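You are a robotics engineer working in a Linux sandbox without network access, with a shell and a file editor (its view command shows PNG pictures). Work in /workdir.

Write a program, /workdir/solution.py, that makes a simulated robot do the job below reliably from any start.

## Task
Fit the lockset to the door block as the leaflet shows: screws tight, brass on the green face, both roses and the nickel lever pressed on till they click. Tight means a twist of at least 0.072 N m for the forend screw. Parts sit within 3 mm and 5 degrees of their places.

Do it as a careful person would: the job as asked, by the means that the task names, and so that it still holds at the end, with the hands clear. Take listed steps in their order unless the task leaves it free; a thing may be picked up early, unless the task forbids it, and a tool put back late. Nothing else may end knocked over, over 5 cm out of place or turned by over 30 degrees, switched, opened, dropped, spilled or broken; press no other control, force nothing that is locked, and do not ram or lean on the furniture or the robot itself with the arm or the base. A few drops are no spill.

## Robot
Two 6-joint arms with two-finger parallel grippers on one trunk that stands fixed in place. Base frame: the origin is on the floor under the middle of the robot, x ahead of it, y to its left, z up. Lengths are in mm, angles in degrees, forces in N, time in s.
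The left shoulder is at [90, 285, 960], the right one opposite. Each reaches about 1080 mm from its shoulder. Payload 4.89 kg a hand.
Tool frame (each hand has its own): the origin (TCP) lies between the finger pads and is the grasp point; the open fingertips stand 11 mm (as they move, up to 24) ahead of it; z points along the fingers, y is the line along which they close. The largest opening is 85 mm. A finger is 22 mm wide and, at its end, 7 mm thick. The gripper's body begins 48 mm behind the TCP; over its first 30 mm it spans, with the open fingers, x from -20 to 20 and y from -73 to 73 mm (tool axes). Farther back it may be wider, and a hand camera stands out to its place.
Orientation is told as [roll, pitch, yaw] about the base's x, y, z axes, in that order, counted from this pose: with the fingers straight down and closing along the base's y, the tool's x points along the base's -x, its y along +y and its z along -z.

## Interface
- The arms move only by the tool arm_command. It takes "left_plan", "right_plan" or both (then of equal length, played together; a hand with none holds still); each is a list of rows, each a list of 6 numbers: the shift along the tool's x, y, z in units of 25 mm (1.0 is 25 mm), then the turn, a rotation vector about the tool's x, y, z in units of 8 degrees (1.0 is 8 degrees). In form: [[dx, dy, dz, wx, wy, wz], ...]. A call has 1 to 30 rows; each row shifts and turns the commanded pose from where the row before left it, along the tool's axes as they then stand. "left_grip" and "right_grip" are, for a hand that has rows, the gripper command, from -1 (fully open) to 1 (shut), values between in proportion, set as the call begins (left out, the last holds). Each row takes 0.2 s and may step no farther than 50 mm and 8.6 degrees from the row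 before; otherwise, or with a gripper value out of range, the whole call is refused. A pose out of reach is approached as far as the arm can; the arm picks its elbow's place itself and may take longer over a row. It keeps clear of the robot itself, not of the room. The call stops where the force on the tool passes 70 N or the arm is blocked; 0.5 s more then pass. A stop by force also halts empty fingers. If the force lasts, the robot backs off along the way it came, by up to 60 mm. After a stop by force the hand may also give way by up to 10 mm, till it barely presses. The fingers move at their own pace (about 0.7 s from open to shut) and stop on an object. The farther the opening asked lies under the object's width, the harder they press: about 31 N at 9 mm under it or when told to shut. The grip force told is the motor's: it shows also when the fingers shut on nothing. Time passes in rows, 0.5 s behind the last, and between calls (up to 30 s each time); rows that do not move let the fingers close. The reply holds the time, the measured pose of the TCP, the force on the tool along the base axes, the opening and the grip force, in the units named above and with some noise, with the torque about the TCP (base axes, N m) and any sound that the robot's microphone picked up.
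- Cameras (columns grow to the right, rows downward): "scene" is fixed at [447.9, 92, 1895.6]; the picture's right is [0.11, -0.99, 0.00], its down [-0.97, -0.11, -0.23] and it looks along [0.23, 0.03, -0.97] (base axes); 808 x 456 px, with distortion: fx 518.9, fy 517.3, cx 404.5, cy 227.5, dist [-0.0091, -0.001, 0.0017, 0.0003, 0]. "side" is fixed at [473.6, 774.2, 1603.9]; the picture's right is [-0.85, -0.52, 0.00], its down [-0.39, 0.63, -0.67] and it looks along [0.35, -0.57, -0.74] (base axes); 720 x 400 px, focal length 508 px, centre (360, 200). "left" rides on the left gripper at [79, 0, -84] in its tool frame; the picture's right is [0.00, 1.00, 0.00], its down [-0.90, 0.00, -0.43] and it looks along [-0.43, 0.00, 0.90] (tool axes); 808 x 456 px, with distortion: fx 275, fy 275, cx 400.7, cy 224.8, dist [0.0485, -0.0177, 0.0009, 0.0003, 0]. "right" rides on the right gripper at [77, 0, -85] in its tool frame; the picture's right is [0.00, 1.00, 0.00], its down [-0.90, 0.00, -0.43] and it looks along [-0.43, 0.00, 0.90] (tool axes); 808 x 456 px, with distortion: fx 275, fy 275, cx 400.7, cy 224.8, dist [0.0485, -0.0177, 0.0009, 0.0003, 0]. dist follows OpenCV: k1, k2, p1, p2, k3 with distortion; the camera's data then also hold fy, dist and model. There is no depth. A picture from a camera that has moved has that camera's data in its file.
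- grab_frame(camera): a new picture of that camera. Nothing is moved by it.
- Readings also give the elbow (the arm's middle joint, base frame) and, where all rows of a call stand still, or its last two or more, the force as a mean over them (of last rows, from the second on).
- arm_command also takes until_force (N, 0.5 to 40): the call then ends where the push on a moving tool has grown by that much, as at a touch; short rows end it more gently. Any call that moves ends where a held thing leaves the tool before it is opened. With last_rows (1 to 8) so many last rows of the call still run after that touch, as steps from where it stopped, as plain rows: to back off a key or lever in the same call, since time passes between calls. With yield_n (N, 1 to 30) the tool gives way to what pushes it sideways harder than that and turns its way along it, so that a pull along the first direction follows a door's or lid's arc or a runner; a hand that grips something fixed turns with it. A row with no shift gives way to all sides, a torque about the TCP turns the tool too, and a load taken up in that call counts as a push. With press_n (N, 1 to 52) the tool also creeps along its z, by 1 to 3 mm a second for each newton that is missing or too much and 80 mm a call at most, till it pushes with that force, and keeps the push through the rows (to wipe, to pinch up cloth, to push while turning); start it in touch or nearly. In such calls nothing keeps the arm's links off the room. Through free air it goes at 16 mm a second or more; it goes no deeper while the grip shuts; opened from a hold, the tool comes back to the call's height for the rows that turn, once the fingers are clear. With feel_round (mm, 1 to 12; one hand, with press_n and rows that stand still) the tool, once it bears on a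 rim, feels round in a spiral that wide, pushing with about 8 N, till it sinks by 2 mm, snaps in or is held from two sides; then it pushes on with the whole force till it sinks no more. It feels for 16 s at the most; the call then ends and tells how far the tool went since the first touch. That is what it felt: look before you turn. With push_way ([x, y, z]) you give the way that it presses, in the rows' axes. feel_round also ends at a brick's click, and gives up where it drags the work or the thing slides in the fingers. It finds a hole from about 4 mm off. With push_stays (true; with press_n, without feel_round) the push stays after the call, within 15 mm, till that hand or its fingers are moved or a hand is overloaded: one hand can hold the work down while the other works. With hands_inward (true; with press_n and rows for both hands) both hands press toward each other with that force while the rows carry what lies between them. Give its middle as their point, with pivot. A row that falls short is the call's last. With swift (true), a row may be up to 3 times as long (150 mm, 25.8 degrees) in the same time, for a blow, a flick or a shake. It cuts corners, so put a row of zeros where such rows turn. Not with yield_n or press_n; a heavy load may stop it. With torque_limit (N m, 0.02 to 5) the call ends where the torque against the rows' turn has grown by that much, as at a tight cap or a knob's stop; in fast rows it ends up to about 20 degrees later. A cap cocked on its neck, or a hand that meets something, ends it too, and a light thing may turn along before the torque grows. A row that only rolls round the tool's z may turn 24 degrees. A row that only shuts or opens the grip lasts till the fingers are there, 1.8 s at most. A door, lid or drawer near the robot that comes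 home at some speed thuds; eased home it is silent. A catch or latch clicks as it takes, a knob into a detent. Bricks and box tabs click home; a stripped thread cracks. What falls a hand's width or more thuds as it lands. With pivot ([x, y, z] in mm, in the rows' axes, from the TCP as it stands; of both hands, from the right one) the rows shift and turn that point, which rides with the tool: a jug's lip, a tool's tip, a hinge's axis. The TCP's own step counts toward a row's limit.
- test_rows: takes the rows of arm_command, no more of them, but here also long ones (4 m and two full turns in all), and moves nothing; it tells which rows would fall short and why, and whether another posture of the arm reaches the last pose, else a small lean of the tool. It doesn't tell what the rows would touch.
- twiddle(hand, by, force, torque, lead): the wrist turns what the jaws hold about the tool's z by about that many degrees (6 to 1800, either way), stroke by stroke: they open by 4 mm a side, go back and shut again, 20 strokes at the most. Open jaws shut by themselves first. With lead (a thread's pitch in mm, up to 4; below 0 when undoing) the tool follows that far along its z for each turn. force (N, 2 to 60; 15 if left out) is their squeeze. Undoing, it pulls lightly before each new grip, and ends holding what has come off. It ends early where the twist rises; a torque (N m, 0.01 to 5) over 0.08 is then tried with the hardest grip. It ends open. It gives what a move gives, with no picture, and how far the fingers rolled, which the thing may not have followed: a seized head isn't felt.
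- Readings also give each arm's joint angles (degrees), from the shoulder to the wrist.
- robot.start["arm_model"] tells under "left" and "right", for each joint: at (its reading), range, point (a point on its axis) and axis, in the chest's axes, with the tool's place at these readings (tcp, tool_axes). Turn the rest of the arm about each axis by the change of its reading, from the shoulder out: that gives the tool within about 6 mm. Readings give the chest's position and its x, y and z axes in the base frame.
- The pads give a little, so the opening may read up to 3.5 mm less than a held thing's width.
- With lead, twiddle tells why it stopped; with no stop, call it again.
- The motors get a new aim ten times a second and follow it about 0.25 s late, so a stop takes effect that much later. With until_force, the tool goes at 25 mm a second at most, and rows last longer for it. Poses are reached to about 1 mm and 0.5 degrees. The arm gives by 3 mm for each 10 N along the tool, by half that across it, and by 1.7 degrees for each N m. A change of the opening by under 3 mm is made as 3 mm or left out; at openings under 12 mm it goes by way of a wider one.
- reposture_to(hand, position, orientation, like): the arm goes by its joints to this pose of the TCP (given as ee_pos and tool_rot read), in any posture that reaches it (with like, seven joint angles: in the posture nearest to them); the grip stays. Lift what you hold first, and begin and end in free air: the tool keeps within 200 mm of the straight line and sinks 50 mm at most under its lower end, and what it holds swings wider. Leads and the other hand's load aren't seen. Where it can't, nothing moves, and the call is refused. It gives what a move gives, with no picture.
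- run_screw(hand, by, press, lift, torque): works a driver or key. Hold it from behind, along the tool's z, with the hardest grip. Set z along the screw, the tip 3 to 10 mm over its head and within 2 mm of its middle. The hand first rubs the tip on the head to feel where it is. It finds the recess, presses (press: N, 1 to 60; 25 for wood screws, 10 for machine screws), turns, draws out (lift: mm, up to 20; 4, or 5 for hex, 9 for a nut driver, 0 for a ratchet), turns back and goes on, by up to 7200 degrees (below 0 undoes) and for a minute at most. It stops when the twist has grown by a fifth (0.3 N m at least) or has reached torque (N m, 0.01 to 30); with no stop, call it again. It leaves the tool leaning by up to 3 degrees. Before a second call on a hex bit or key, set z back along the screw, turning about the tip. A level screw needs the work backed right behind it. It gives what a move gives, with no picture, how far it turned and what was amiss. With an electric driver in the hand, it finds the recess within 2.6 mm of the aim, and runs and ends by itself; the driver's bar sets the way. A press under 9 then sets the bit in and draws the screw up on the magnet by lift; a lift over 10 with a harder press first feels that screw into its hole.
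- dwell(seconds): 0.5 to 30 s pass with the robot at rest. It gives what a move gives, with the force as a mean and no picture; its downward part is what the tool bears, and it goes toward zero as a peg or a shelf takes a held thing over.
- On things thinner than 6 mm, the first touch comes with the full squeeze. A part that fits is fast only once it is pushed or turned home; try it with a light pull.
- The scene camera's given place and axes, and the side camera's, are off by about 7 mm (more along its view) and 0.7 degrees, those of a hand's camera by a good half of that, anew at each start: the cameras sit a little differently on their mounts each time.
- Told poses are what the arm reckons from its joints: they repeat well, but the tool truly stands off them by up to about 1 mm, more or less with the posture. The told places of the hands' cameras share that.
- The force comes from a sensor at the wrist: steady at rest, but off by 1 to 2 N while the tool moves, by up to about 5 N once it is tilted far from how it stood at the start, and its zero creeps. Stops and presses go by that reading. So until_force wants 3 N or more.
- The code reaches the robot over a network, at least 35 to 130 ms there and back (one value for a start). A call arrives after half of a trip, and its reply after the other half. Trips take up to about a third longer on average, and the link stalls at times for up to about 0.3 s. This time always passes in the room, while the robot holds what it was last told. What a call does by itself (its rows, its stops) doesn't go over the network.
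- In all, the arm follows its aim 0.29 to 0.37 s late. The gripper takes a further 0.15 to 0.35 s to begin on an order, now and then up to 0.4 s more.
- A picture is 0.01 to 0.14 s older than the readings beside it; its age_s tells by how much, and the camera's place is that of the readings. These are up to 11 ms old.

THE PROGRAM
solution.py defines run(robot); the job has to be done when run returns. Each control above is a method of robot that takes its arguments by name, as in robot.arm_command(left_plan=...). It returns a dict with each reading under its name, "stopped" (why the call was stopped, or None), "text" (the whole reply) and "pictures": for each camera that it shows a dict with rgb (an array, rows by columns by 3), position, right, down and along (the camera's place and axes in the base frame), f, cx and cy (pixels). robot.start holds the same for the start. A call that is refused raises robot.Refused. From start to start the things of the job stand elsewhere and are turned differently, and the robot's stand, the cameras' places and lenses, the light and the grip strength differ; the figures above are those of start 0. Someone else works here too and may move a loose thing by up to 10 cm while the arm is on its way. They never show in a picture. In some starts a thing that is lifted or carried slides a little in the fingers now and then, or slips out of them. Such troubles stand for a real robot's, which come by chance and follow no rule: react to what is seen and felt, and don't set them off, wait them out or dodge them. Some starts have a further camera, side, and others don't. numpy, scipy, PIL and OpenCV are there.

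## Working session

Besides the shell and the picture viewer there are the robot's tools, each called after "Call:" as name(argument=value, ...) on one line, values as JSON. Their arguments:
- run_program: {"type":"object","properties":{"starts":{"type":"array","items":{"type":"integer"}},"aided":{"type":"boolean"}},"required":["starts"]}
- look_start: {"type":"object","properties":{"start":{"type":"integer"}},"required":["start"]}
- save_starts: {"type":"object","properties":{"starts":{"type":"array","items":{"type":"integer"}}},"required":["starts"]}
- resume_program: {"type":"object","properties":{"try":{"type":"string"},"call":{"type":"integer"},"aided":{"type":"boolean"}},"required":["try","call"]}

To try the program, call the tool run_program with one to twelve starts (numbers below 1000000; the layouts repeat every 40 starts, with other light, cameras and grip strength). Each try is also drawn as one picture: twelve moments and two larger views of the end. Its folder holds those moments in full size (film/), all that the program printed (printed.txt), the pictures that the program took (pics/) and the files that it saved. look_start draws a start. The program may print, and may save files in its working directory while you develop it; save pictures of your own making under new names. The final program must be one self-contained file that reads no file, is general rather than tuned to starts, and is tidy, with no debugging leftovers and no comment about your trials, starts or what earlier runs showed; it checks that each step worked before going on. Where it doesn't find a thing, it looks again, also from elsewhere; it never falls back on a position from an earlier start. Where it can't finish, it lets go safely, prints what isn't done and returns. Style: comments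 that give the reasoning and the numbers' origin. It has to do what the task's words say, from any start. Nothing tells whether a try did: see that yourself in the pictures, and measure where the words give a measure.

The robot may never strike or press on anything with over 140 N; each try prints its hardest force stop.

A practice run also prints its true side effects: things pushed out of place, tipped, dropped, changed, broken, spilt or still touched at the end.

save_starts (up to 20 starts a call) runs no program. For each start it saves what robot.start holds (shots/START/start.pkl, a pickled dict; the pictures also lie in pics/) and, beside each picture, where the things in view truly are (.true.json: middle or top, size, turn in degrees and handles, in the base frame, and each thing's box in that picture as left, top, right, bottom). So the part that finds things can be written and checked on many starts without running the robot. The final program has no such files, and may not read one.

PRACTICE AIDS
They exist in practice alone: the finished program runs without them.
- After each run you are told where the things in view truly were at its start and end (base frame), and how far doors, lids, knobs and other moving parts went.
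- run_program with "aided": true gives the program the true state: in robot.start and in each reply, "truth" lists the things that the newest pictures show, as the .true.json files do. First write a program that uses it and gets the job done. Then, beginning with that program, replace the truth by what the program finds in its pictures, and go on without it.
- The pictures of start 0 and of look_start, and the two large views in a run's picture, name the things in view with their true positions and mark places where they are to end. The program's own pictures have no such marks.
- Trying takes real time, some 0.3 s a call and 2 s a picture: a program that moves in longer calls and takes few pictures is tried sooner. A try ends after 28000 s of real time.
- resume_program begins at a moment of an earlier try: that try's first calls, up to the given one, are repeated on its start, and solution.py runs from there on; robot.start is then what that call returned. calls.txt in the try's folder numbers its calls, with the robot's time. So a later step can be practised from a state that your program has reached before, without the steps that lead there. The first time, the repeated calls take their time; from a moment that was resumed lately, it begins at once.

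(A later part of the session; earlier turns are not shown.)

```bash
cd /workdir && cat src/p0_math.py src/p1_arm.py src/p4_motion.py
```

```text
"""Fit a lockset to a door block with two arms, in the order of its leaflet.

The lock goes into the mortise and is screwed fast; the nickel rose and the cylinder go on
the wooden face, the brass rose and lever on the green one, and the nickel lever comes last.
Both handles hang down.

The hand cameras are calibrated on the door, and every thing is found by its outline.  Each
part is picked up, passed from hand to hand if its grasp will not do, measured in the hand
against the door, and pushed home by feel.  The screws are turned between the fingers, where
the wrist can measure their twist.  A part that is moved or slips away is sought anew.
"""

import collections
import contextlib
import copy
import functools
import itertools
import math

import cv2
import numpy as np
from scipy.ndimage import maximum_filter
from scipy.optimize import least_squares
from scipy.sparse.csgraph import dijkstra
from scipy.spatial.distance import cdist
from scipy.spatial.transform import Rotation

HANDS = ("left", "right")
OTHER = {"left": "right", "right": "left"}
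X, Y, Z = np.eye(3)
CORNERS = np.array([[1, 1], [-1, 1], [-1, -1], [1, -1]])


class Trouble(Exception):
    """A step did not work out; the caller may try it another way."""


class NoWay(Trouble):
    """A move cannot be made, for want of reach or of room."""


# ---------------------------------------------------------------------------
# Poses are 4 x 4 matrices, in millimetres and degrees.
# ---------------------------------------------------------------------------

def unit(v):
    v = np.asarray(v, float)
    return v / np.maximum(np.linalg.norm(v, axis=-1, keepdims=True), 1e-9)


def shift(*v):
    pose = np.eye(4)
    pose[:3, 3] = v[0] if len(v) == 1 else v
    return pose


def turn(axis, degrees):
    pose = np.eye(4)
    pose[:3, :3] = Rotation.from_rotvec(unit(axis) * degrees, degrees=True).as_matrix()
    return pose


def frame(origin, z, x):
    """The pose at origin with this z axis, and its x axis as near to x as can be."""
    z = unit(z)
    y = unit(np.cross(z, x))
    pose = shift(origin)
    pose[:3, :3] = np.array([np.cross(y, z), y, z]).T
    return pose


def inv(pose):
    return np.linalg.inv(pose)


def carry(pose, points):
    """Points given in a pose's own axes, in the axes that the pose is given in."""
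    return np.asarray(points, float) @ np.swapaxes(pose[..., :3, :3], -1, -2) + (
        pose[..., None, :3, 3] if pose.ndim > 2 else pose[:3, 3])


def poses_at(places, turns):
    poses = np.tile(np.eye(4), (len(places), 1, 1))
    poses[:, :3, :3], poses[:, :3, 3] = turns.as_matrix(), places
    return poses


def pose_of(step):
    """Six numbers (a shift, then a rotation vector) as a pose."""
    pose = shift(step[:3])
    pose[:3, :3] = Rotation.from_rotvec(step[3:], degrees=True).as_matrix()
    return pose


def step_of(pose):
    return np.r_[pose[:3, 3], Rotation.from_matrix(pose[:3, :3]).as_rotvec(degrees=True)]


def apart(a, b):
    """The distance and the angle between two poses."""
    step = step_of(inv(a) @ b)
    return np.linalg.norm(step[:3]), np.linalg.norm(step[3:])


def line(a, b, count):
    """count poses on the straight way from a (left out) to b."""
    step = step_of(inv(a) @ b)
    return np.array([a @ pose_of(step * k / count) for k in range(1, count + 1)])


class Solid:
    """A prism whose section is a rounded rectangle: a box, a round bar or an oval bar."""

    def __init__(self, pose, size, corner=0.0):
        self.pose, self.size, self.corner = pose, np.asarray(size, float), corner

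    def at(self, pose):
        return Solid(pose @ self.pose, self.size, self.corner)

    def grown(self, more):
        return Solid(self.pose, self.size + 2 * more, max(self.corner + more, 0))

    def balls(self):
        """Balls (x, y, z, radius) that about fill the prism."""
        radius = max(self.size.min() / 2, 4.0)
        free = np.maximum(self.size / 2 - radius, 0)
        grid = np.array(list(itertools.product(
            *[np.linspace(-f, f, 1 + math.ceil(f / max(radius * 0.8, 6))) for f in free])))
        if self.corner > radius:
            core = self.size[:2] / 2 - self.corner
            nearest = np.clip(grid[:, :2], -core, core)
            out = grid[:, :2] - nearest
            reach = np.minimum(np.linalg.norm(out, axis=1, keepdims=True), self.corner - radius)
            grid[:, :2] = nearest + unit(out) * reach
        return np.c_[carry(self.pose, grid), np.full(len(grid), radius)]


def box(x, y, z, corner=0.0):
    """The prism between these limits, with its upright edges rounded."""
    limits = np.array([x, y, z], float)
    return Solid(shift(limits.mean(1)), limits[:, 1] - limits[:, 0], corner)


def bar(a, b, diameter):
    a, b = np.asarray(a, float), np.asarray(b, float)
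    side = X if abs(unit(b - a)[0]) < 0.9 else Y
    return Solid(frame((a + b) / 2, b - a, side),
                 (diameter, diameter, np.linalg.norm(b - a)), diameter / 2)


class Solids:
    """Several solids, laid out so that many points can be tested at once."""

    def __init__(self, solids):
        back = np.array([inv(s.pose) for s in solids], np.float32)
        self.axes = [np.ascontiguousarray(back[:, k, :3].T) for k in range(3)]
        self.origin = [back[:, k, 3] for k in range(3)]
        self.corner = np.array([s.corner for s in solids], np.float32)
        self.half = np.array([s.size / 2 for s in solids], np.float32).T

    def distance(self, points):
        """The signed distance from each point to the nearest solid."""
        if points.size > 30000 and len(points) > 1:   # in portions, to spare memory
            return np.concatenate([self.distance(half) for half in np.array_split(points, 2)])
        points = points.astype(np.float32)
        x, y, z = (np.abs(points @ self.axes[k] + self.origin[k]) - self.half[k] for k in range(3))
        x, y = x + self.corner, y + self.corner
        flat = (np.sqrt(np.maximum(x, 0) ** 2 + np.maximum(y, 0) ** 2)
                + np.minimum(np.maximum(x, y), 0) - self.corner)
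        return (np.sqrt(np.maximum(flat, 0) ** 2 + np.maximum(z, 0) ** 2)
                + np.minimum(np.maximum(flat, z), 0)).min(-1)


# ---------------------------------------------------------------------------
# The arms.  The lengths and ranges are those of robot.start["arm_model"]; the
# left arm is the mirror image of the right one.
# ---------------------------------------------------------------------------

ARM_BASE = np.array([60.0, -420.0, 960.0])
UPPER_ARM, FOREARM, WRIST_OUT, WRIST_ON, TOOL_LENGTH = 425.0, 392.0, 134.0, 100.0, 242.0
# The shoulder's ranges are cut to the space before the robot, and the fifth
# joint's so that the wrist keeps to one posture, well off its singularities.
JOINT_RANGE = np.array([[-75, 100], [-60, 112], [10, 160], [-63, 270], [12, 164], [-172, 172]], float)
TOOL_AT_ZERO = np.array([[-1.0, 0, 0], [0, 0, 1], [0, 1, 0]])
MIRROR = np.diag([1.0, -1, 1, 1])
TOOL_DOWN = np.diag([-1.0, 1, -1])


def spin(axis, radians):
    """Rotation matrices about one of the base's axes, for an array of angles."""
    i, j = (axis + 1) % 3, (axis + 2) % 3
    out = np.zeros(np.shape(radians) + (3, 3))
    out[..., axis, axis] = 1
    out[..., i, i] = out[..., j, j] = np.cos(radians)
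    out[..., j, i] = np.sin(radians)
    out[..., i, j] = -np.sin(radians)
    return out


def forward(hand, joints):
    """For rows of joint angles: the arm's seven corner points, and the tool's pose."""
    q = np.radians(np.atleast_2d(joints))
    axes = spin(2, q[:, 0])
    across = axes[:, :, 1]
    axes = axes @ spin(1, q[:, 1])
    elbow = ARM_BASE + UPPER_ARM * axes[:, :, 2]
    axes = axes @ spin(1, q[:, 2])
    wrist = elbow + FOREARM * axes[:, :, 2]
    axes = axes @ spin(1, -q[:, 3])
    last = wrist + WRIST_OUT * across + WRIST_ON * axes[:, :, 0]
    axes = axes @ spin(0, -q[:, 4])
    tool = np.tile(np.eye(4), (len(q), 1, 1))
    tool[:, :3, 3] = last + TOOL_LENGTH * axes[:, :, 1]
    tool[:, :3, :3] = axes @ spin(1, q[:, 5]) @ TOOL_AT_ZERO
    points = np.stack([ARM_BASE + 138 * across, elbow + 138 * across, elbow + 7 * across,
                       wrist + 7 * across, wrist + WRIST_OUT * across, last, tool[:, :3, 3]], 1)
    if hand == "left":
        return points * [1, -1, 1], MIRROR @ tool @ MIRROR
    return points, tool


def joints_for(hand, tool):
    """The joint angles for one or many tool poses; NaN where the arm is too short."""
    if hand == "left":
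        tool = MIRROR @ tool @ MIRROR
    last = tool[..., :3, 3] - TOOL_LENGTH * tool[..., :3, 2] - ARM_BASE
    with np.errstate(invalid="ignore"):
        radial = np.sqrt(last[..., 0] ** 2 + last[..., 1] ** 2 - WRIST_OUT ** 2)
        q1 = np.arctan2(last[..., 1], last[..., 0]) - np.arctan2(WRIST_OUT, radial)
        m = spin(2, -q1) @ tool[..., :3, :3] @ TOOL_AT_ZERO.T
        q5 = np.arccos(np.clip(m[..., 1, 1], -1, 1))
        pitch = np.arctan2(-m[..., 0, 1], -m[..., 2, 1])
        q6 = np.arctan2(-m[..., 1, 0], m[..., 1, 2])
        out, up = radial - WRIST_ON * np.cos(pitch), last[..., 2] + WRIST_ON * np.sin(pitch)
        q3 = np.arccos((out ** 2 + up ** 2 - UPPER_ARM ** 2 - FOREARM ** 2) / (2 * UPPER_ARM * FOREARM))
        q2 = np.arctan2(out, up) - np.arctan2(FOREARM * np.sin(q3), UPPER_ARM + FOREARM * np.cos(q3))
    joints = np.degrees(np.stack([q1, q2, q3, q2 + q3 - pitch, q5, q6], -1))
    joints[..., 3] = (joints[..., 3] + 76) % 360 - 76
    return joints


def leeway(joints):
    """Degrees left to the nearest end of a joint's range; negative out of reach."""
    room = np.minimum(joints - JOINT_RANGE[:, 0], JOINT_RANGE[:, 1] - joints).min(-1)
    return np.nan_to_num(room, nan=-99.0)


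def link_balls():
    """Balls along the links, as weights of the corner points, and their radii, which were measured in pictures."""
    weights, radii = [], []
    for a, b, first, last, count, radius in (
            (0, 1, 0.15, 1.0, 7, 56), (2, 1, 0.1, 1.25, 3, 62), (2, 3, 0.12, 0.9, 8, 58), (2, 3, 1.03, 1.03, 1, 58),
            (3, 4, 0.2, 0.7, 3, 44), (4, 5, -0.25, 0.75, 4, 44), (5, 6, -0.1, 0.2, 4, 41)):
        for share in np.linspace(first, last, count):
            weights.append(np.eye(7)[a] * (1 - share) + np.eye(7)[b] * share)
            radii.append(radius)
    return np.array(weights), np.array(radii, float)


LINK_WEIGHTS, LINK_RADII = link_balls()
LONG_LINKS = 18  # so many of these balls make up the upper arm, the elbow and the forearm
FINGER_BALLS = 18  # so many of a hand's balls make up the two fingers' ends


def fingertip(opening):
    """How far the fingertips stand ahead of the TCP: they swing on links 57 mm long."""
    return 24.1 - 57 + math.sqrt(57 ** 2 - (opening / 2 - 6) ** 2)


def hand_balls(opening):
    """The gripper with its camera as balls (x, y, z, radius), in the tool's axes.

    Each radius includes the berth that this piece is to be given: next to none
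    at the fingertips, more farther back, where an error of angle counts.
    """
    tip, half = fingertip(opening), opening / 2
    finger = [(x, half + 3.5, tip - 3.5, 3.5) for x in (-7.5, 0, 7.5)]
    finger += [(x, half + 6.5, tip - back, 7) for x in (-4.5, 4.5) for back in (12, 22, 32)]
    finger += [(x, half + out, tip - 45, 11) for x in (-5, 5) for out in (10, 22)]
    outer = 52 + 0.14 * opening
    finger += [(0, (half + 22 + outer) / 2, (tip - 113) / 2, 19), (0, outer - 4, -74, 22)]
    balls = [(x, side * y, z, r) for x, y, z, r in finger for side in (-1, 1)]
    balls += [(0, y, -68, 24) for y in (-22, 0, 22)] + [(0, y, -98, 38) for y in (-20, 20)]
    balls += [(0, 0, -130, 47), (0, 0, -162, 48), (-40, 0, -104, 30), (55, 0, -108, 22), (88, 0, -98, 29)]
    return np.array(balls, float)


def hand_solids(opening):
    """What of the gripper can stand in a camera's line of sight."""
    tip, half = fingertip(opening), opening / 2
    solids = [box((-22, 22), (-66, 66), (-100, -46)), bar((0, 0, -260), (0, 0, -95), 80)]
    for side in (0, 180):
        solids += [s.at(turn(Z, side)) for s in (
            box((-11.5, 11.5), (half - 0.3, half + 8), (tip - 38, tip + 0.5)),
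            box((-11.5, 11.5), (half + 6, half + 14), (tip - 38, tip - 5)),
            box((-16, 16), (half, half + 36), (-50, tip - 36)))]
    return solids


def arm_solids(hand, joints, tool, opening):
    """What of an arm can stand in a camera's line of sight."""
    points = forward(hand, joints)[0][0]
    links = [bar(points[a], points[b], diameter) for a, b, diameter in (
        (0, 1, 115), (1, 2, 125), (2, 3, 90), (3, 4, 95), (4, 5, 95))]
    return links + [s.at(tool) for s in hand_solids(opening)]


# ---------------------------------------------------------------------------
# Moving without touching anything.
# ---------------------------------------------------------------------------

# The trunk and the beam that bears the arms, and the table as an endless slab.
FIXED = [bar((0, 0, 0), (0, 0, 1050), 400), box((-150, 180), (-500, 500), (700, 900)),
         box((250, 3000), (-3000, 3000), (0, TABLE))]
JOINT_COST = np.array([1.6, 1.6, 1.2, 0.8, 0.8, 0.5])  # about how far a degree moves things


def arm_balls(hand, joints, tool_balls):
    """Centres (for each row of joints) and radii of the balls of an arm and its hand."""
    points, tool = forward(hand, joints)
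    return (np.concatenate([LINK_WEIGHTS @ points, carry(tool, tool_balls[:, :3])], 1),
            np.r_[LINK_RADII + 8, tool_balls[:, 3]])


class Space:
    """What one arm, with these balls riding on its tool, has to keep clear of."""

    def __init__(self, hand, tool_balls, solids, other=None):
        self.hand, self.tool_balls, self.solids, self.other = hand, tool_balls, Solids(solids), other

    def clearance(self, joints, grasping=False):
        """The narrowest gap for each row of joint angles; negative where it touches.

        In a grasp the fingers are placed far more exactly than the rest, so their gaps
        then count several times over, and those of the links less than half.
        """
        centres, radii = arm_balls(self.hand, joints, self.tool_balls)
        first = 7  # the upper arm stays far from everything but the other arm
        gaps = self.solids.distance(centres[:, first:]) - radii[first:]
        riding = len(LINK_RADII)
        if grasping:
            links, fingers, _ = np.split(gaps, [riding - first, riding - first + FINGER_BALLS], axis=1)
            links[links > 0] *= 0.4
            fingers *= 10
        gap = gaps.min(1)
        own = np.linalg.norm(centres[:, riding:, None] - centres[:, None, 2:LONG_LINKS:2], axis=-1)
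        gap = np.minimum(gap, (own - radii[riding:, None] - radii[2:LONG_LINKS:2]).min((1, 2)) + 10)
        if self.other is not None:
            between = cdist(centres.reshape(-1, 3), self.other[:, :3]) - self.other[:, 3]
            gap = np.minimum(gap, (between.min(1).reshape(len(centres), -1) - radii).min(1))
        return gap

    def route(self, start, goal, known, rng, over=None):
        """Joint angles to pass through from start to goal, or None.

        The shortest way through a cloud of postures, the known ones among them, is sought,
        and its legs are only tested when they come up.  The berth narrows toward the two
        ends as far as these themselves are hemmed in.  If over is a box, the tool stays
        in it, or as near to it as at the ends.
        """
        ends = np.array([start, goal])
        end_gap, end_tool = self.clearance(ends), forward(self.hand, ends)[1]
        over = over and Solids([over])

        def free(joints, berth):
            places = forward(self.hand, joints)[1][:, :3, 3]
            away = cdist(places, end_tool[:, :3, 3])
            clear = self.clearance(joints) >= np.minimum(berth, (end_gap - 1.5 + berth / 120 * away).min(1))
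            return clear & (not over or over.distance(places) < max(0, *over.distance(end_tool[:, :3, 3]) + 10))

        def leg_free(a, b, berth):
            count = math.ceil(np.abs((b - a) * JOINT_COST).max() * 9 / berth) + 2
            return free(np.linspace(a, b, count), berth).all()

        if leg_free(start, goal, 18):
            return ends
        lifted = joints_for(self.hand, np.array([
            shift(-inward, 0, up) @ tool @ shift(0, 0, -back) for tool in end_tool
            for up, back, inward in ((0, 50, 0), (0, 110, 0), (60, 0, 0), (60, 50, 20), (130, 0, 30),
                                     (130, 60, 60), (220, 40, 120), (60, 120, 100))]))
        # The rounds without a random spread find the way back out of a narrow place, which a crowd would hide.
        for spread, berth in ((12, 18), (30, 18), (0, 10), (16, 10), (24, 10), (0, 5)):
            nodes = np.r_[known, lifted]
            if spread:
                between = start + rng.uniform(-0.1, 1.1, (150, 6)) * (goal - start) + rng.normal(0, spread, (150, 6))
                by_the_ends = np.repeat(ends, 30, 0) + rng.normal(0, spread / 2, (60, 6))
                nodes = np.r_[nodes, between - [0, 10, 0, 0, 0, 0], by_the_ends]
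            nodes = nodes[leeway(nodes) > 0]
            nodes = np.r_[ends, nodes[free(nodes, berth)]]
            cost = cdist(nodes * JOINT_COST, nodes * JOINT_COST) + 3
            tested = set()
            for _ in range(400):
                length, before = dijkstra(cost, indices=0, return_predecessors=True)
                if not np.isfinite(length[1]):
                    break
                path = [1]
                while path[0]:
                    path.insert(0, before[path[0]])
                for a, b in zip(path, path[1:]):
                    if (a, b) not in tested and not leg_free(nodes[a], nodes[b], berth):
                        cost[a, b] = cost[b, a] = 0
                        break
                    tested.add((a, b))
                else:
                    return nodes[path]
        return None


class Arms:
    """The robot's controls, in poses."""

    def __init__(self, robot):
        self.robot, self.now = robot, robot.start
        self.snaps = 0    # how many fits have been heard to snap, less those that have popped apart

    def call(self, control, **arguments):
        try:
            reply = getattr(self.robot, control)(**arguments)
        except self.robot.Refused as refusal:
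            raise Trouble(f"the robot refused {control}: {refusal}") from refusal
        self.now = {**self.now, **reply}
        heard = str(reply.get("heard"))
        self.snaps += ("snap" in heard or "click" in heard) - ("pop" in heard)
        return reply

    def tool(self, hand):
        pose = shift(self.now[hand + "_ee_pos"])
        pose[:3, :3] = Rotation.from_euler("xyz", self.now[hand + "_tool_rot"], degrees=True).as_matrix() @ TOOL_DOWN
        return pose

    def joints(self, hand):
        return np.delete(np.array(self.now[hand + "_joint angles"], float), 2)

    def opening(self, hand):
        return self.now[hand + "_opening"]

    def play(self, hand, poses, opening=None, still=1, start=None, **options):
        """Send the tool through these poses, one row each.  Returns why it stopped, or None.

        Rows count from the commanded pose: start tells that pose where a load holds the tool off it.
        """
        poses = [self.tool(hand) if start is None else start, *poses]
        rows = [(step_of(inv(a) @ b) / [25, 25, 25, 8, 8, 8]).tolist() for a, b in zip(poses, poses[1:])]
        rows += [[0.0] * 6] * still
        if opening is not None:
            options[hand + "_grip"] = float(np.clip(1 - 2 * opening / 85, -1, 1))
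        for first in range(0, len(rows), 30):
            reply = self.call("arm_command", **{hand + "_plan": rows[first:first + 30]}, **options)
            if reply["stopped"] or "out of reach" in reply["text"]:
                return reply["stopped"] or "out of reach"
        return None

    def grip(self, hand, opening):
        self.play(hand, [], opening)
        return self.opening(hand)

    def straight(self, hand, pose, step=20.0, **options):
        distance, angle = apart(self.tool(hand), pose)
        count = max(1, math.ceil(distance / step), math.ceil(angle / 6))
        return self.play(hand, line(self.tool(hand), pose, count), **options)

    def settle(self, hand, pose, point=None, **options):
        """Go to a pose as exactly as can be.  Returns why the hand stopped, or None.

        The tool stands on a grid of about 1.1 mm and half a degree.  So a small error is
        only corrected in part, lest it hop to and fro; and what is left, square to the
        z axis of the pose point (in the tool's axes), is taken out there by a slight turn.
        """
        stopped = self.straight(hand, pose, 5.0, still=2, **options)
        for _ in range(3):
            if not stopped and apart(self.tool(hand), pose)[0] > 0.8:
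                stopped = self.play(hand, line(self.tool(hand), pose, 5)[2:3], still=2, **options)
        for _ in range(2 * (point is not None)):
            error = carry(inv(self.tool(hand) @ point), (pose @ point)[:3, 3])[:2]
            if not stopped and np.linalg.norm(error) > 0.25:
                swing = np.cross(point[:3, 3], point[:3, :2].T) * math.pi / 180
                degrees = swing.T @ np.linalg.solve(swing @ swing.T + 0.02 * np.eye(2), error)
                stopped = self.play(hand, [self.tool(hand) @ pose_of(np.r_[0 * Z, degrees])], still=2, **options)
        return stopped

    def press(self, hand, way, force, rows=8, **options):
        """Press along a way, given in the base frame."""
        push_way = (way @ self.tool(hand)[:3, :3]).tolist()
        return self.play(hand, [], still=rows, press_n=force, push_way=push_way, **options)

    def follow(self, hand, path, opening=None):
        """Go through these joint angles, in rows as long as the robot takes them.

        The arm follows late, and would cut the corners if it did not pause at each.
        """
        poses = []
        start = joints_for(hand, self.tool(hand))
        for a, b in zip([start, *path[1:-1]], path[1:]):
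            count = max(1, math.ceil(np.abs(b - a).max() / 8))
            while True:
                leg = forward(hand, np.linspace(a, b, count + 1))[1]
                steps = np.array([apart(p, q) for p, q in zip(leg, leg[1:])])
                excess = (steps / [45, 8]).max()
                if excess <= 1:
                    break
                count = math.ceil(count * excess)
            poses += [*leg[1:], leg[-1], leg[-1]]
        return self.play(hand, poses, opening, still=0)
```

```bash
cd /workdir && sed -n 1,345p src/p7_job.py
```

```text
# ---------------------------------------------------------------------------
# The job.
# ---------------------------------------------------------------------------

# Where a part catches on a rim, the aim is tried again this far off, in case of a steady error.
NUDGES = [(0, 0), (0, 0), (0.7, 0), (-0.7, 0), (0, 0.7), (0, -0.7)]
SNAP_FORCE = 36.0    # the roses snap at about 20 N and the nickel lever at 27 N
HELD_FORCE = 24.0    # what a part can be pushed with before it slides between the pads
SCREW_TORQUE = 0.09  # the 0.072 N m asked for, plus twice the noise of the wrist's sensor
SCREW_LIMIT = 0.18   # a twist that the thread bears without harm
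SCREW_LEAD = 0.8     # the head sinks by 5 mm in a good six turns
STROKE = 64.0        # degrees, in eight rows
SCREW_CLEAR = 22.0   # from a seated head, the fingertips are then clear of the bolts
HEAD_HEIGHT = 3.5    # a seated head over the door; the pads slip off its dome unless they reach 2.6 mm down
ROUND_HEAD = 14.0    # the opening in which the fingers go round a head
OFF_DOOR = 32.0      # opened so far, the fingertips have swung up by 0.9 mm


def stroke_about(head, lean):
    """The tool's poses in one clockwise stroke, with the shut fingertips on the screw's head whose axes these are.

    A longer stroke would bring a finger to the deadbolt.  The more the hand leans about its closing
    line, the nearer the head is to the pads' lower corner, where they reach farthest down its side.
    """
    leaning = turn(Y, -lean) @ shift(-min(2 * lean, 9), 0, -fingertip(0))
    return np.array([head @ turn(Z, angle) @ leaning for angle in np.linspace(-STROKE / 2, STROKE / 2, 9)])


def lowest(tool):
    """The height of the lowest corner of the fingertips as they go round a head."""
    return carry(tool, np.c_[CORNERS * (11, ROUND_HEAD / 2 + 7), np.full(4, fingertip(ROUND_HEAD))])[:, 2].min()


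@contextlib.contextmanager
def trying(grasp):
    """A grasp that leads to trouble becomes less likely to be chosen again."""
    try:
        yield
    except Trouble:
        grasp.cost += 3
        raise


class Fitter(Eyes):
    """The steps of the job.  Each raises Trouble if it did not work, and can then be tried again."""

    def close_on(self, hand, part, grasp):
        """From just behind a grasp, go in and shut the fingers; come back if that goes amiss."""
        start, tool = self.tool(hand), self.where(part) @ grasp.pose
        self.straight(hand, tool @ shift(0, 0, 10 - BACK))
        if part.shape is SCREW:
            # The pads must reach within a millimetre of the table, so they feel for it.
            self.settle(hand, tool @ shift(0, 0, -8), until_force=6)
            if self.straight(hand, shift(0, 0, -3) @ tool, 2, until_force=4):
                self.straight(hand, shift(0, 0, 0.5) @ self.tool(hand))
        else:
            self.straight(hand, tool, 5, until_force=7, still=2)
        if apart(self.tool(hand), tool)[0] < 3.5:
            least = 1.5 if part.shape is SCREW and not grasp.fits else grasp.width - 3.5
            if least < self.grip(hand, 0) < grasp.width + 3:
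                return
            self.grip(hand, grasp.opening)
        self.straight(hand, start)
        raise Trouble(f"the {hand} hand got no proper hold of the {part.name}")

    def let_go(self, hand, grasp):
        self.grip(hand, grasp.opening)
        self.straight(hand, self.tool(hand) @ shift(0, 0, -BACK))

    def take(self, part, hand, grasp, pose):
        """Take hold of a lying thing.  Returns False if the last look shows it moved, so that a new plan is needed."""
        self.park(OTHER[hand])
        self.move(hand, pose @ grasp.pose @ shift(0, 0, -BACK), grasp.opening)
        part.pose, pictures = pose, [self.snap(hand)]
        self.review(pictures, but=part)
        seen = self.refit(part, pictures)
        if seen.share < FAINTLY:
            part.misses.append(pose)
            part.lose(pose)
            return False
        part.pose = facing(part.shape, seen.pose, pictures, self.things(but=part))
        distance, angle = apart(pose @ grasp.pose, part.pose @ grasp.pose)
        if distance > 5 or angle > 8:
            return False
        try:
            self.close_on(hand, part, grasp)
        except Trouble:
            part.misses.append(pose)
            part.lose(pose)
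            raise
        part.pose, part.hand, part.grasp, part.misses = None, hand, grasp.but(grasp.pose), []
        return True

    def pick_up(self, part, hand, grasp, pose):
        with trying(grasp):
            taken = self.take(part, hand, grasp, pose)
        if taken:
            self.straight(hand, shift(0, 0, grasp.lift) @ self.tool(hand), 12)

    def put(self, part, pose):
        """Lower a held thing to the table at this pose, and let go of it."""
        hand, grasp = part.hand, part.grasp
        self.straight(hand, shift(0, 0, -3) @ pose @ grasp.pose, 4, until_force=4)
        part.pose, part.hand = shift(*(self.where(part) - pose)[:2, 3], 0) @ pose, None
        self.let_go(hand, grasp)

    def lay_down(self, part, regrasp=True):
        """Lay a held part on a free spot; for a regrasp, on one from which it can be taken well."""
        poses = self.places(part)
        if regrasp:
            # Such a spot may lie far off, where the other hand can reach it, so the search widens until there are some.
            worths = {}
            for k in [*range(len(poses))[:12], *self.rng.permutation(len(poses))[:60]]:
                if len(worths) < 12 or np.isfinite([*worths.values()]).sum() < 3:
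                    worths[k] = self.chain(part, poses[k])[0]
            poses = [poses[k] for k in sorted(worths, key=lambda k: -worths[k])]
        with contextlib.suppress(NoWay):
            self.park(OTHER[part.hand])
        for pose in poses[:12]:
            try:
                self.move(part.hand, shift(0, 0, 22) @ pose @ part.grasp.pose)
            except NoWay:
                continue
            return self.put(part, pose)
        raise Trouble(f"there is no place to lay the {part.name} down")

    def hand_over(self, part, taker, grasp, pose):
        giver = part.hand
        self.move(giver, pose @ part.grasp.pose)
        self.gauge(part, [self.snap(giver)])
        if self.agree(part.grasp, grasp):
            self.move(taker, self.where(part) @ grasp.pose @ shift(0, 0, -BACK), grasp.opening)
            self.gauge(part, [self.snap(giver), self.snap(taker)])
            self.close_on(taker, part, grasp)
            given, part.hand, part.grasp = part.grasp, taker, grasp.but(grasp.pose)
            self.let_go(giver, given)

    def stayed(self, part):
        """Whether a part that was lost at its hole has stayed in it."""
        if part.lost_at is None or np.linalg.norm(
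                carry(inv(self.door @ part.home), part.lost_at)[:2] - part.shape.middle[:2]) > 15:
            return False
        if part.shape is not SCREW:
            return self.inspect(part) is not None
        out = self.feel_head(*self.over_screw(part))
        if out > 7:   # one that lies across the hole comes to 5 mm
            part.pose, part.fitted = self.door @ part.home @ shift(0, 0, out), True
        return part.fitted

    def fetch(self, part):
        """Get a part into a hand, so held that it can be put home."""
        for count in range(12):
            if self.where(part) is None and not self.stayed(part):
                self.find(part)
            if part.fitted:
                return
            worth, chain = self.chain(part)
            if not part.hand:
                step = chain[0] if chain else self.any_pick(part)
                if step:
                    self.pick_up(part, *step)
                else:
                    self.make_room(part)
            elif not chain or (not count and len(chain) > 1 and worth < -12):   # a fresh start beats awkward handovers
                self.lay_down(part)
            elif len(chain) > 1:
                with trying(chain[1][1]):
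                    self.hand_over(part, *chain[1])
            else:
                return
        raise Trouble(f"the {part.name} could not be taken in a way that lets it be fitted")

    def any_pick(self, part):
        """The best way to take a part at all, to lay it down where there is more room; if need be, with less berth."""
        for less in (0, 3):
            solids = [s.grown(-less) for s in self.solids(but=part)]
            picks = self.picks(part, part.grasps + part.nips, part.pose, solids)
            if picks:
                hand, grasp = max(picks, key=lambda pick: min(picks[pick][0], 14) - pick[1].cost)
                return hand, grasp, picks[hand, grasp][1]
        return None

    def make_room(self, part):
        """Slide aside the block that keeps the hands from a part."""
        for block in self.furniture[2:0:-1]:
            if block.pose is not None:
                with contextlib.suppress(NoWay):
                    return self.slide(block, *self.room_for(part, block))
        part.lose(part.pose)
        raise Trouble(f"no hand can get at the {part.name}")

    def present(self, part):
        """Bring a held part before its hole.  Returns the twin of its home that the arm gets to best."""
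        ease = self.fit_ease(part.hand, part, part.grasp, self.solids(but=part))
        if ease.max() <= 0:
            raise NoWay(f"the {part.name} is not so held that it can be put home")
        homes = self.homes(part)
        home = homes[np.argmax(ease - [apart(home, self.where(part))[1] / 20 for home in homes])]
        self.move(part.hand, home @ shift(0, 0, part.stroke + AHEAD) @ part.grasp.pose)
        return home

    def aim(self, part):
        """Measure a held part against the door, seen from both hands.  Returns its home as its own arm reckons it."""
        hand, balls = part.hand, part.shape.balls
        lead = balls[balls[:, 2] - balls[:, 3] < (balls[:, 2] - balls[:, 3]).min() + 3, :3]
        points = np.r_[lead[::1 + len(lead) // 12], balls[::1 + len(balls) // 6, :3]]
        home = self.present(part)
        for _ in range(3):
            # One camera cannot tell how far away a thing is, so the other hand's looks from the side.
            thought = self.where(part)
            sight = unit(carry(thought, points).mean(0) - (self.tool(hand) @ self.lenses[hand])[:3, 3])
            try:
                pictures = [self.look([OTHER[hand]], carry(thought, points), 150, -0.3 * Z,
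                                      across=[1.2 * sight, 0.9 * home[:3, 2]], but=part)]
            except NoWay:
                pictures = []
            pictures.append(self.snap(hand))
            correction = [self.register(picture, part) for picture in pictures][-1]
            if not self.gauge(part, pictures, correction):
                raise Trouble(f"the {part.name} cannot be made out in the hand")
            distance, angle = apart(thought, self.where(part))
            self.park(OTHER[hand])
            home = self.present(part)
            if distance < 4 and angle < 4:
                break
        return inv(correction) @ home

    def push(self, part, home, force):
        """Push a held part along its way home, with this force at most.  Returns how far from home it stays."""
        # The arm gives by 0.3 mm a newton.  A screw only has to stand in its hole: it sinks on by itself.
        end = part.short if part.shape is SCREW else -1 - 0.3 * force
        way = carry(inv(home), self.where(part)[:3, 3])[2] - end
        self.straight(part.hand, shift(-way * home[:3, 2]) @ self.tool(part.hand), 4, until_force=force)
        return carry(inv(home), self.where(part)[:3, 3])[2]

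    def insert(self, part):
        """Put a held part into its hole, and let go of it there."""
        hand, snaps, screw = part.hand, self.snaps, part.shape is SCREW
        enough = part.short + (5 if screw else 2)
        for nudge in NUDGES:
            self.stop_backing()
            home = self.aim(part) @ shift(*nudge, 0)
            self.back(part)
            if self.backing:
                # It snaps on at whatever angle it has to the spindle, which the backing hand has turned a little.
                home = home @ turn(Z, -self.twist(self.parts[6], self.backing))
            tip = inv(part.grasp.pose) @ shift(0, 0, -24) if screw else None
            self.settle(hand, home @ shift(0, 0, part.stroke) @ part.grasp.pose, tip, until_force=6)
            out = self.push(part, home, 4 if screw else 8)
            # A screw would only tip over between the pads.  The others often come free as the hand gives way
            # after a stop.  Only if they don't are they felt in, since that wrenches at a part that is home.
            for _ in range(0 if screw else 4):
                if out > enough:
                    before, out = out, self.push(part, home, 10)
                    if out > max(before - 1.5, enough):
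                        self.press(hand, -home[:3, 2], 12, 4, feel_round=3)
                        out = self.push(part, home, 8)
                    if out > before - 1.5:
                        break
            if out < enough:
                break
            self.straight(hand, shift(home[:3, 2] * (part.stroke + AHEAD - out)) @ self.tool(hand), 10)
        else:
            raise Trouble(f"the {part.name} does not go in")
        if not screw:
            self.push(part, home, HELD_FORCE if part.short else 14)
            part.fast |= self.snaps > snaps
        part.pose = self.door @ part.home @ shift(0, 0, 0 if part.fast else part.short)
        part.hand, part.fitted = None, True
        self.let_go(hand, part.grasp)

    def press_on(self, part, hand, force, **options):
        """Press a fitted part toward the door with the fingertips."""
        ease, touch, opening = self.presses(part, hand)
        if ease <= 0:
            raise NoWay(f"the {hand} hand cannot get at the {part.name} to press it")
        home = self.door @ part.home
        out = home[:3, 2]
        self.move(hand, shift(part.pose[:3, 3] - home[:3, 3] + 18 * out) @ touch, opening)
        self.straight(hand, shift(-4 * out) @ touch, 3, until_force=7)
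        self.press(hand, -out, force, **options)

    def draw_back(self, hand, part):
        # A press leaves the commanded pose up to 18 mm deeper than the tool, so the first move falls short.
        away = shift(22 * part.pose[:3, 2]) @ self.tool(hand)
        for _ in range(2):
            self.straight(hand, away)

    def back(self, part):
        """The brass lever sits loose, and must be held against the nickel lever's push."""
        if part.shape is NICKEL_LEVER and not self.backing:
            hand = OTHER[part.fitters[0]]
            self.press_on(self.parts[6], hand, SNAP_FORCE + 4, push_stays=True)
            self.backing = hand

    def stop_backing(self):
        hand, self.backing = self.backing, None
        if hand:
            self.draw_back(hand, self.parts[6])

    def press_home(self, part):
        """Press a fitted part home, and listen for its snap."""
        self.back(part)
        hand = max(part.fitters, key=lambda hand: self.presses(part, hand)[0])
        self.park(OTHER[hand])
        snaps = self.snaps
        self.press_on(part, hand, SNAP_FORCE if part.short else 15)
        part.fast |= self.snaps > snaps
        self.draw_back(hand, part)

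    def over_screw(self, screw):
        """Bring a hand over a screw's hole.  Returns the hand, and its stroke about the seated head.

        The fingers close across the door, which keeps them off the bolts.  At the end of its reach
        the hand leans toward its shoulder instead.
        """
        top, along = (self.door @ screw.home)[:3, 3], self.door[:3, 0]
        for lean in np.arange(0, 12, 0.5):
            ways = []
            for hand in HANDS:
                inward = (ARM_BASE * (1, -1 if hand == "left" else 1, 1) - top) * (X + Y)
                stroke = stroke_about(frame(top, -Z, inward if lean else along * (along @ inward)), lean)
                ways.append((leeway(joints_for(hand, shift(0, 0, SCREW_CLEAR) @ stroke)).min(), hand, stroke))
            ease, hand, stroke = max(ways, key=lambda way: way[0])
            if ease > 0:
                self.park(OTHER[hand])
                self.move(hand, shift(0, 0, SCREW_CLEAR) @ stroke[-1], 30)
                error = carry(self.register(self.snap(hand), screw), top) - top
                return hand, shift(*-error[:2], TABLE + DOOR_HEIGHT - self.door[2, 3]) @ stroke
        raise NoWay(f"the {screw.name} is out of reach")

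    def feel(self, hand, seat, opening, depth):
        """Lower the fingertips over a screw's hole until they touch something, by so much below seat at most."""
        self.grip(hand, opening)
        self.settle(hand, shift(0, 0, 12) @ seat, until_force=5)
        self.straight(hand, shift(0, 0, -depth) @ seat, 2, until_force=4)

    def feel_head(self, hand, stroke):
        """Returns how high a screw's head stands over its seat: -4 on the bare forend."""
        self.feel(hand, stroke[-1], 0, 4)
        out = (self.tool(hand) - stroke[-1])[2, 3]
        self.straight(hand, shift(0, 0, SCREW_CLEAR) @ stroke[-1])
        return out
```

```bash
cd /workdir && sed -n 408,560p src/p7_job.py
```

```text
    def tighten(self, screw):
        """Run a screw in between the fingers until its head is down, and go on until its twist is felt to be enough."""
        hand, stroke = self.over_screw(screw)
        out = self.feel_head(hand, stroke)
        for margin in (0.5, 0.45, 0.35, 0.25, 0.2):
            if out > 1.3:
                self.ratchet(hand, stroke, margin, math.ceil(out / SCREW_LEAD * 360 / STROKE), SCREW_TORQUE, out)
                out = self.feel_head(hand, stroke)
            if -2 < out <= 1.3 and not screw.fast:
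                # The pads slip at little more than the twist asked for, but each stroke gains a little even so.
                # After many such strokes, half the margin will do for a weak grip.
                self.ratchet(hand, stroke, margin, 16, SCREW_LIMIT)
                screw.fast = self.ratchet(hand, stroke, margin, 3, SCREW_TORQUE - 0.009 * (margin < 0.4))
                out = self.feel_head(hand, stroke)
        screw.pose = self.door @ screw.home @ shift(0, 0, 0 if screw.fast else out)
        if out <= -2:
            screw.lose(screw.pose)
        if not screw.fast:
            raise Trouble(f"the {screw.name} " + ("does not get tight" if screw.fitted else "is not in its hole"))

    def fasten(self, part):
        """Get a part that sits in the door home and fast, and see that it is."""
        out, most = 0, 2.3 if part in self.parts[6:] else 1.5   # the levers have 1.5 mm of play between them
        for tries in range(4):
            if out > most or not part.fast:
                self.press_home(part)
            self.stop_backing()
            out = self.inspect(part)
            if out is None:
                part.lose(part.pose)
                raise Trouble(f"the {part.name} has not stayed in the door")
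            # What is home and does not snap under three full presses has snapped before.
            part.fast |= tries > 1 and out < most - 0.5
            if part.fast and out < most:
                return
        raise Trouble(f"the {part.name} does not go home")

    def locate(self, thing):
        if thing.pose is not None:
            seen = self.refit(thing, [self.look_at(thing, thing.pose)])
            thing.pose = seen.pose
            if seen.share < LIKELY:
                thing.lose(seen.pose)
        if thing.pose is None:
            self.find(thing)

    def slide(self, thing, goals, cost):
        """Slide a thing over the table to one of these poses, barely lifted."""
        hand, grasp, twin, goal = self.shove(thing, goals, cost / 5)
        if self.take(thing, hand, grasp, thing.pose @ twin):
            thing.was = self.where(thing) if thing.was is None else thing.was
            self.straight(hand, shift(0, 0, 1.5) @ self.tool(hand))
            self.straight(hand, shift(0, 0, 1.5) @ goal @ twin @ grasp.pose, 6, until_force=15)
            self.put(thing, shift(0, 0, -1.5) @ self.where(thing))
        self.locate(thing)

    def clear_way(self, part):
        """The brass lever's handle hangs down as it goes in, and the empty block may stand in its way."""
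        block, sweep = self.furniture[2], self.sweep(part)
        if part.shape is not BRASS_LEVER or part.hand:
            return
        self.locate(block)
        for _ in range(5):
            if gaps(block.shape, block.pose[None], sweep)[0] > 3:
                return
            goals, cost = self.near(block.pose, 160, 3000)
            free = gaps(block.shape, goals, sweep) > 7
            self.slide(block, goals[free], cost[free])
        raise Trouble(f"the {block.name} stays in the {part.name}'s way")

    def put_back(self, block):
        """Slide a block back, unless it and all that is in it are well within the 5 cm and 30 degrees allowed."""
        for _ in range(4 * (block.was is not None)):
            self.locate(block)
            was = min(block.was @ block.shape.twins, key=lambda twin: apart(block.pose, twin)[1])
            moves = [apart(a.pose, b.pose) for a, b in zip(block.shape.at(block.pose), block.shape.at(was))]
            if (np.max(moves, 0) < (40, 20)).all():
                return
            try:
                self.slide(block, *self.near(was, 36, 600))
            except NoWay:   # with no straight way back, it goes by stages
                self.slide(block, *self.near(was, 80, 600))

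    def pair_screws(self):
        """The screws are alike: give each the hole that it is taken to more easily."""
        screws = self.parts[1:3]
        if all(screw.pose is not None and not screw.fitted for screw in screws):
            worths = []
            for _ in range(2):
                worths.append(sum(max(self.chain(screw)[0], -20) for screw in screws))
                screws[0].pose, screws[1].pose = screws[1].pose, screws[0].pose
            if worths[1] > worths[0]:
                screws[0].pose, screws[1].pose = screws[1].pose, screws[0].pose

    def fit_part(self, part):
        if part is self.parts[1]:
            self.pair_screws()
        if not part.fitted:
            self.clear_way(part)
            self.fetch(part)
        if not part.fitted:
            try:
                self.insert(part)
            except Trouble:
                if part.hand:   # after a second failure in one hold, it is taken anew
                    part.grasp.fits, part.grasp.failed = not part.grasp.failed, True
                raise
        if part.shape is not SCREW:
            self.fasten(part)
        elif not part.fast:
            self.tighten(part)

    def persist(self, step, *arguments, tries=6):
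        """Try a step until it works.  Returns whether it did."""
        for _ in range(tries):
            try:
                self.stop_backing()
                step(*arguments)
                return True
            except (Trouble, ValueError, IndexError) as trouble:   # the latter where a picture gives nothing to work on
                print(f"Trouble: {trouble}.")
        return False

    def clear_hands(self):
        for hand in HANDS:
            if self.held(hand):
                self.lay_down(self.held(hand), regrasp=False)
        for hand in HANDS:
            self.park(hand)

    def work(self):
        """Do the job.  Returns the names of the parts that are not done."""
        to_do = list(self.parts)
        if self.persist(self.survey, tries=2):
            # The green face is the left one, so the left hand backs the brass lever.
            self.parts[7].fitters = ("right",)
            while to_do and self.persist(self.fit_part, to_do[0], tries=12):
                to_do.pop(0)
            self.persist(self.clear_hands, tries=3)
            for block in self.furniture:
                self.persist(self.put_back, block, tries=3)
            # Nothing but friction holds the cylinder, and the hands have been at work close by it.
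            if not to_do and not self.persist(self.fit_part, self.parts[4]):
                to_do.append(self.parts[4])
        self.persist(self.clear_hands, tries=3)
        return [part.name for part in to_do]


def run(robot):
    left = Fitter(robot).work()
    print("Not done: " + ", ".join(left) + "." if left else "The lockset is fitted.")
```

```bash
cd /workdir && ls runs | tail -5; W=260 ./lg 090_start178 410 422; grep -i -h "hardest\|force stop" runs/08[5-9]_*/*.txt runs/090_*/*.txt 2>/dev/null | sort | uniq -c | head; ls runs/090_start178
```

```text
090_start175
090_start176
090_start177
090_start178
090_start179
 412 886 * l [764.9 266.1 932.6] F [0.0, -0.3, 1.2] T 0.01 op 0.0 TOUCH
 413 887 feel_head 5.32 top 908.82
 416 892 * l [765.5 266.4 924.2] F [0.0, 0.0, 0.8] T 0.01 op 13.9 TOUCH
 417 894 * l [765.4 266.2 924.2] F [-1.6, -0.6, 4.0] T 0.01 op 13.9 stops so far: 1, the hardest at 70 N | the force on the tool passed its limit at 70 N (the readings are from after the stop); the commanded pose is now the measured one
 418 895 * l [765.4 266.1 927.1] F [0.4, 0.2, -0.1] T 0.0 op 13.9 stops so far: 1, the hardest at 70 N
 419 896 * l [765.4 266.1 927.2] F [0.6, 0.1, 0.2] T 0.0 op 32.0 stops so far: 1, the hardest at 70 N
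 420 899 * l [765.5 266.1 927.3] F [0.3, -0.1, -0.4] T 0.01 op 32.0 stops so far: 1, the hardest at 70 N
 421 900 * l [765.7 267.6 927.1] F [1.3, 2.7, -0.4] T -0.01 op 8.8 stops so far: 1, the hardest at 70 N
 422 903 * l [765.6 266.7 927.2] F [-1.4, 2.7, 0.4] T -0.01 op 8.8 stops so far: 1, the hardest at 70 N
      1  417    894    * l [765.4 266.2 924.2] F [-1.6, -0.6, 4.0] T 0.01 op 13.9 stops so far: 1, the hardest at 70 N | stopped in row 3 (left hand): the force on the tool passed its limit at 70 N (the readings are from after the stop); the commanded pose is now the measured one
      1  418    895    * l [765.4 266.1 927.1] F [0.4, 0.2, -0.1] T 0.0 op 13.9 stops so far: 1, the hardest at 70 N
      1  419    896     * l [765.4 266.1 927.2] F [0.6, 0.1, 0.2] T 0.0 op 32.0 stops so far: 1, the hardest at 70 N
      1  420    899    * l [765.5 266.1 927.3] F [0.3, -0.1, -0.4] T 0.01 op 32.0 stops so far: 1, the hardest at 70 N
      1  421    900     * l [765.7 267.6 927.1] F [1.3, 2.7, -0.4] T -0.01 op 8.8 stops so far: 1, the hardest at 70 N
      1  422    903    * l [765.6 266.7 927.2] F [-1.4, 2.7, 0.4] T -0.01 op 8.8 stops so far: 1, the hardest at 70 N
      1  423    904     * l [766.2 266.2 927. ] F [-0.1, 0.1, -0.4] T -0.01 op 32.0 stops so far: 1, the hardest at 70 N
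      1  424    907    * l [766.2 266.2 927.1] F [0.0, -0.5, -0.1] T 0.0 op 32.0 stops so far: 1, the hardest at 70 N
      1  425    909    * l [765.4 266.5 926.9] F [0.5, 0.1, -0.2] T -0.01 op 32.0 stops so far: 1, the hardest at 70 N
      1  426    910    * l [765.4 266.5 926.6] F [0.3, 0.3, -0.3] T 0.0 op 32.0 stops so far: 1, the hardest at 70 N
calls.txt
dump.pkl
film
film.png
log.txt
pics
printed.txt
solution.py
state386.pkl
state45.pkl
state688.pkl
state70.pkl
state710.pkl
state734.pkl
state757.pkl
state818.pkl
state880.pkl
```

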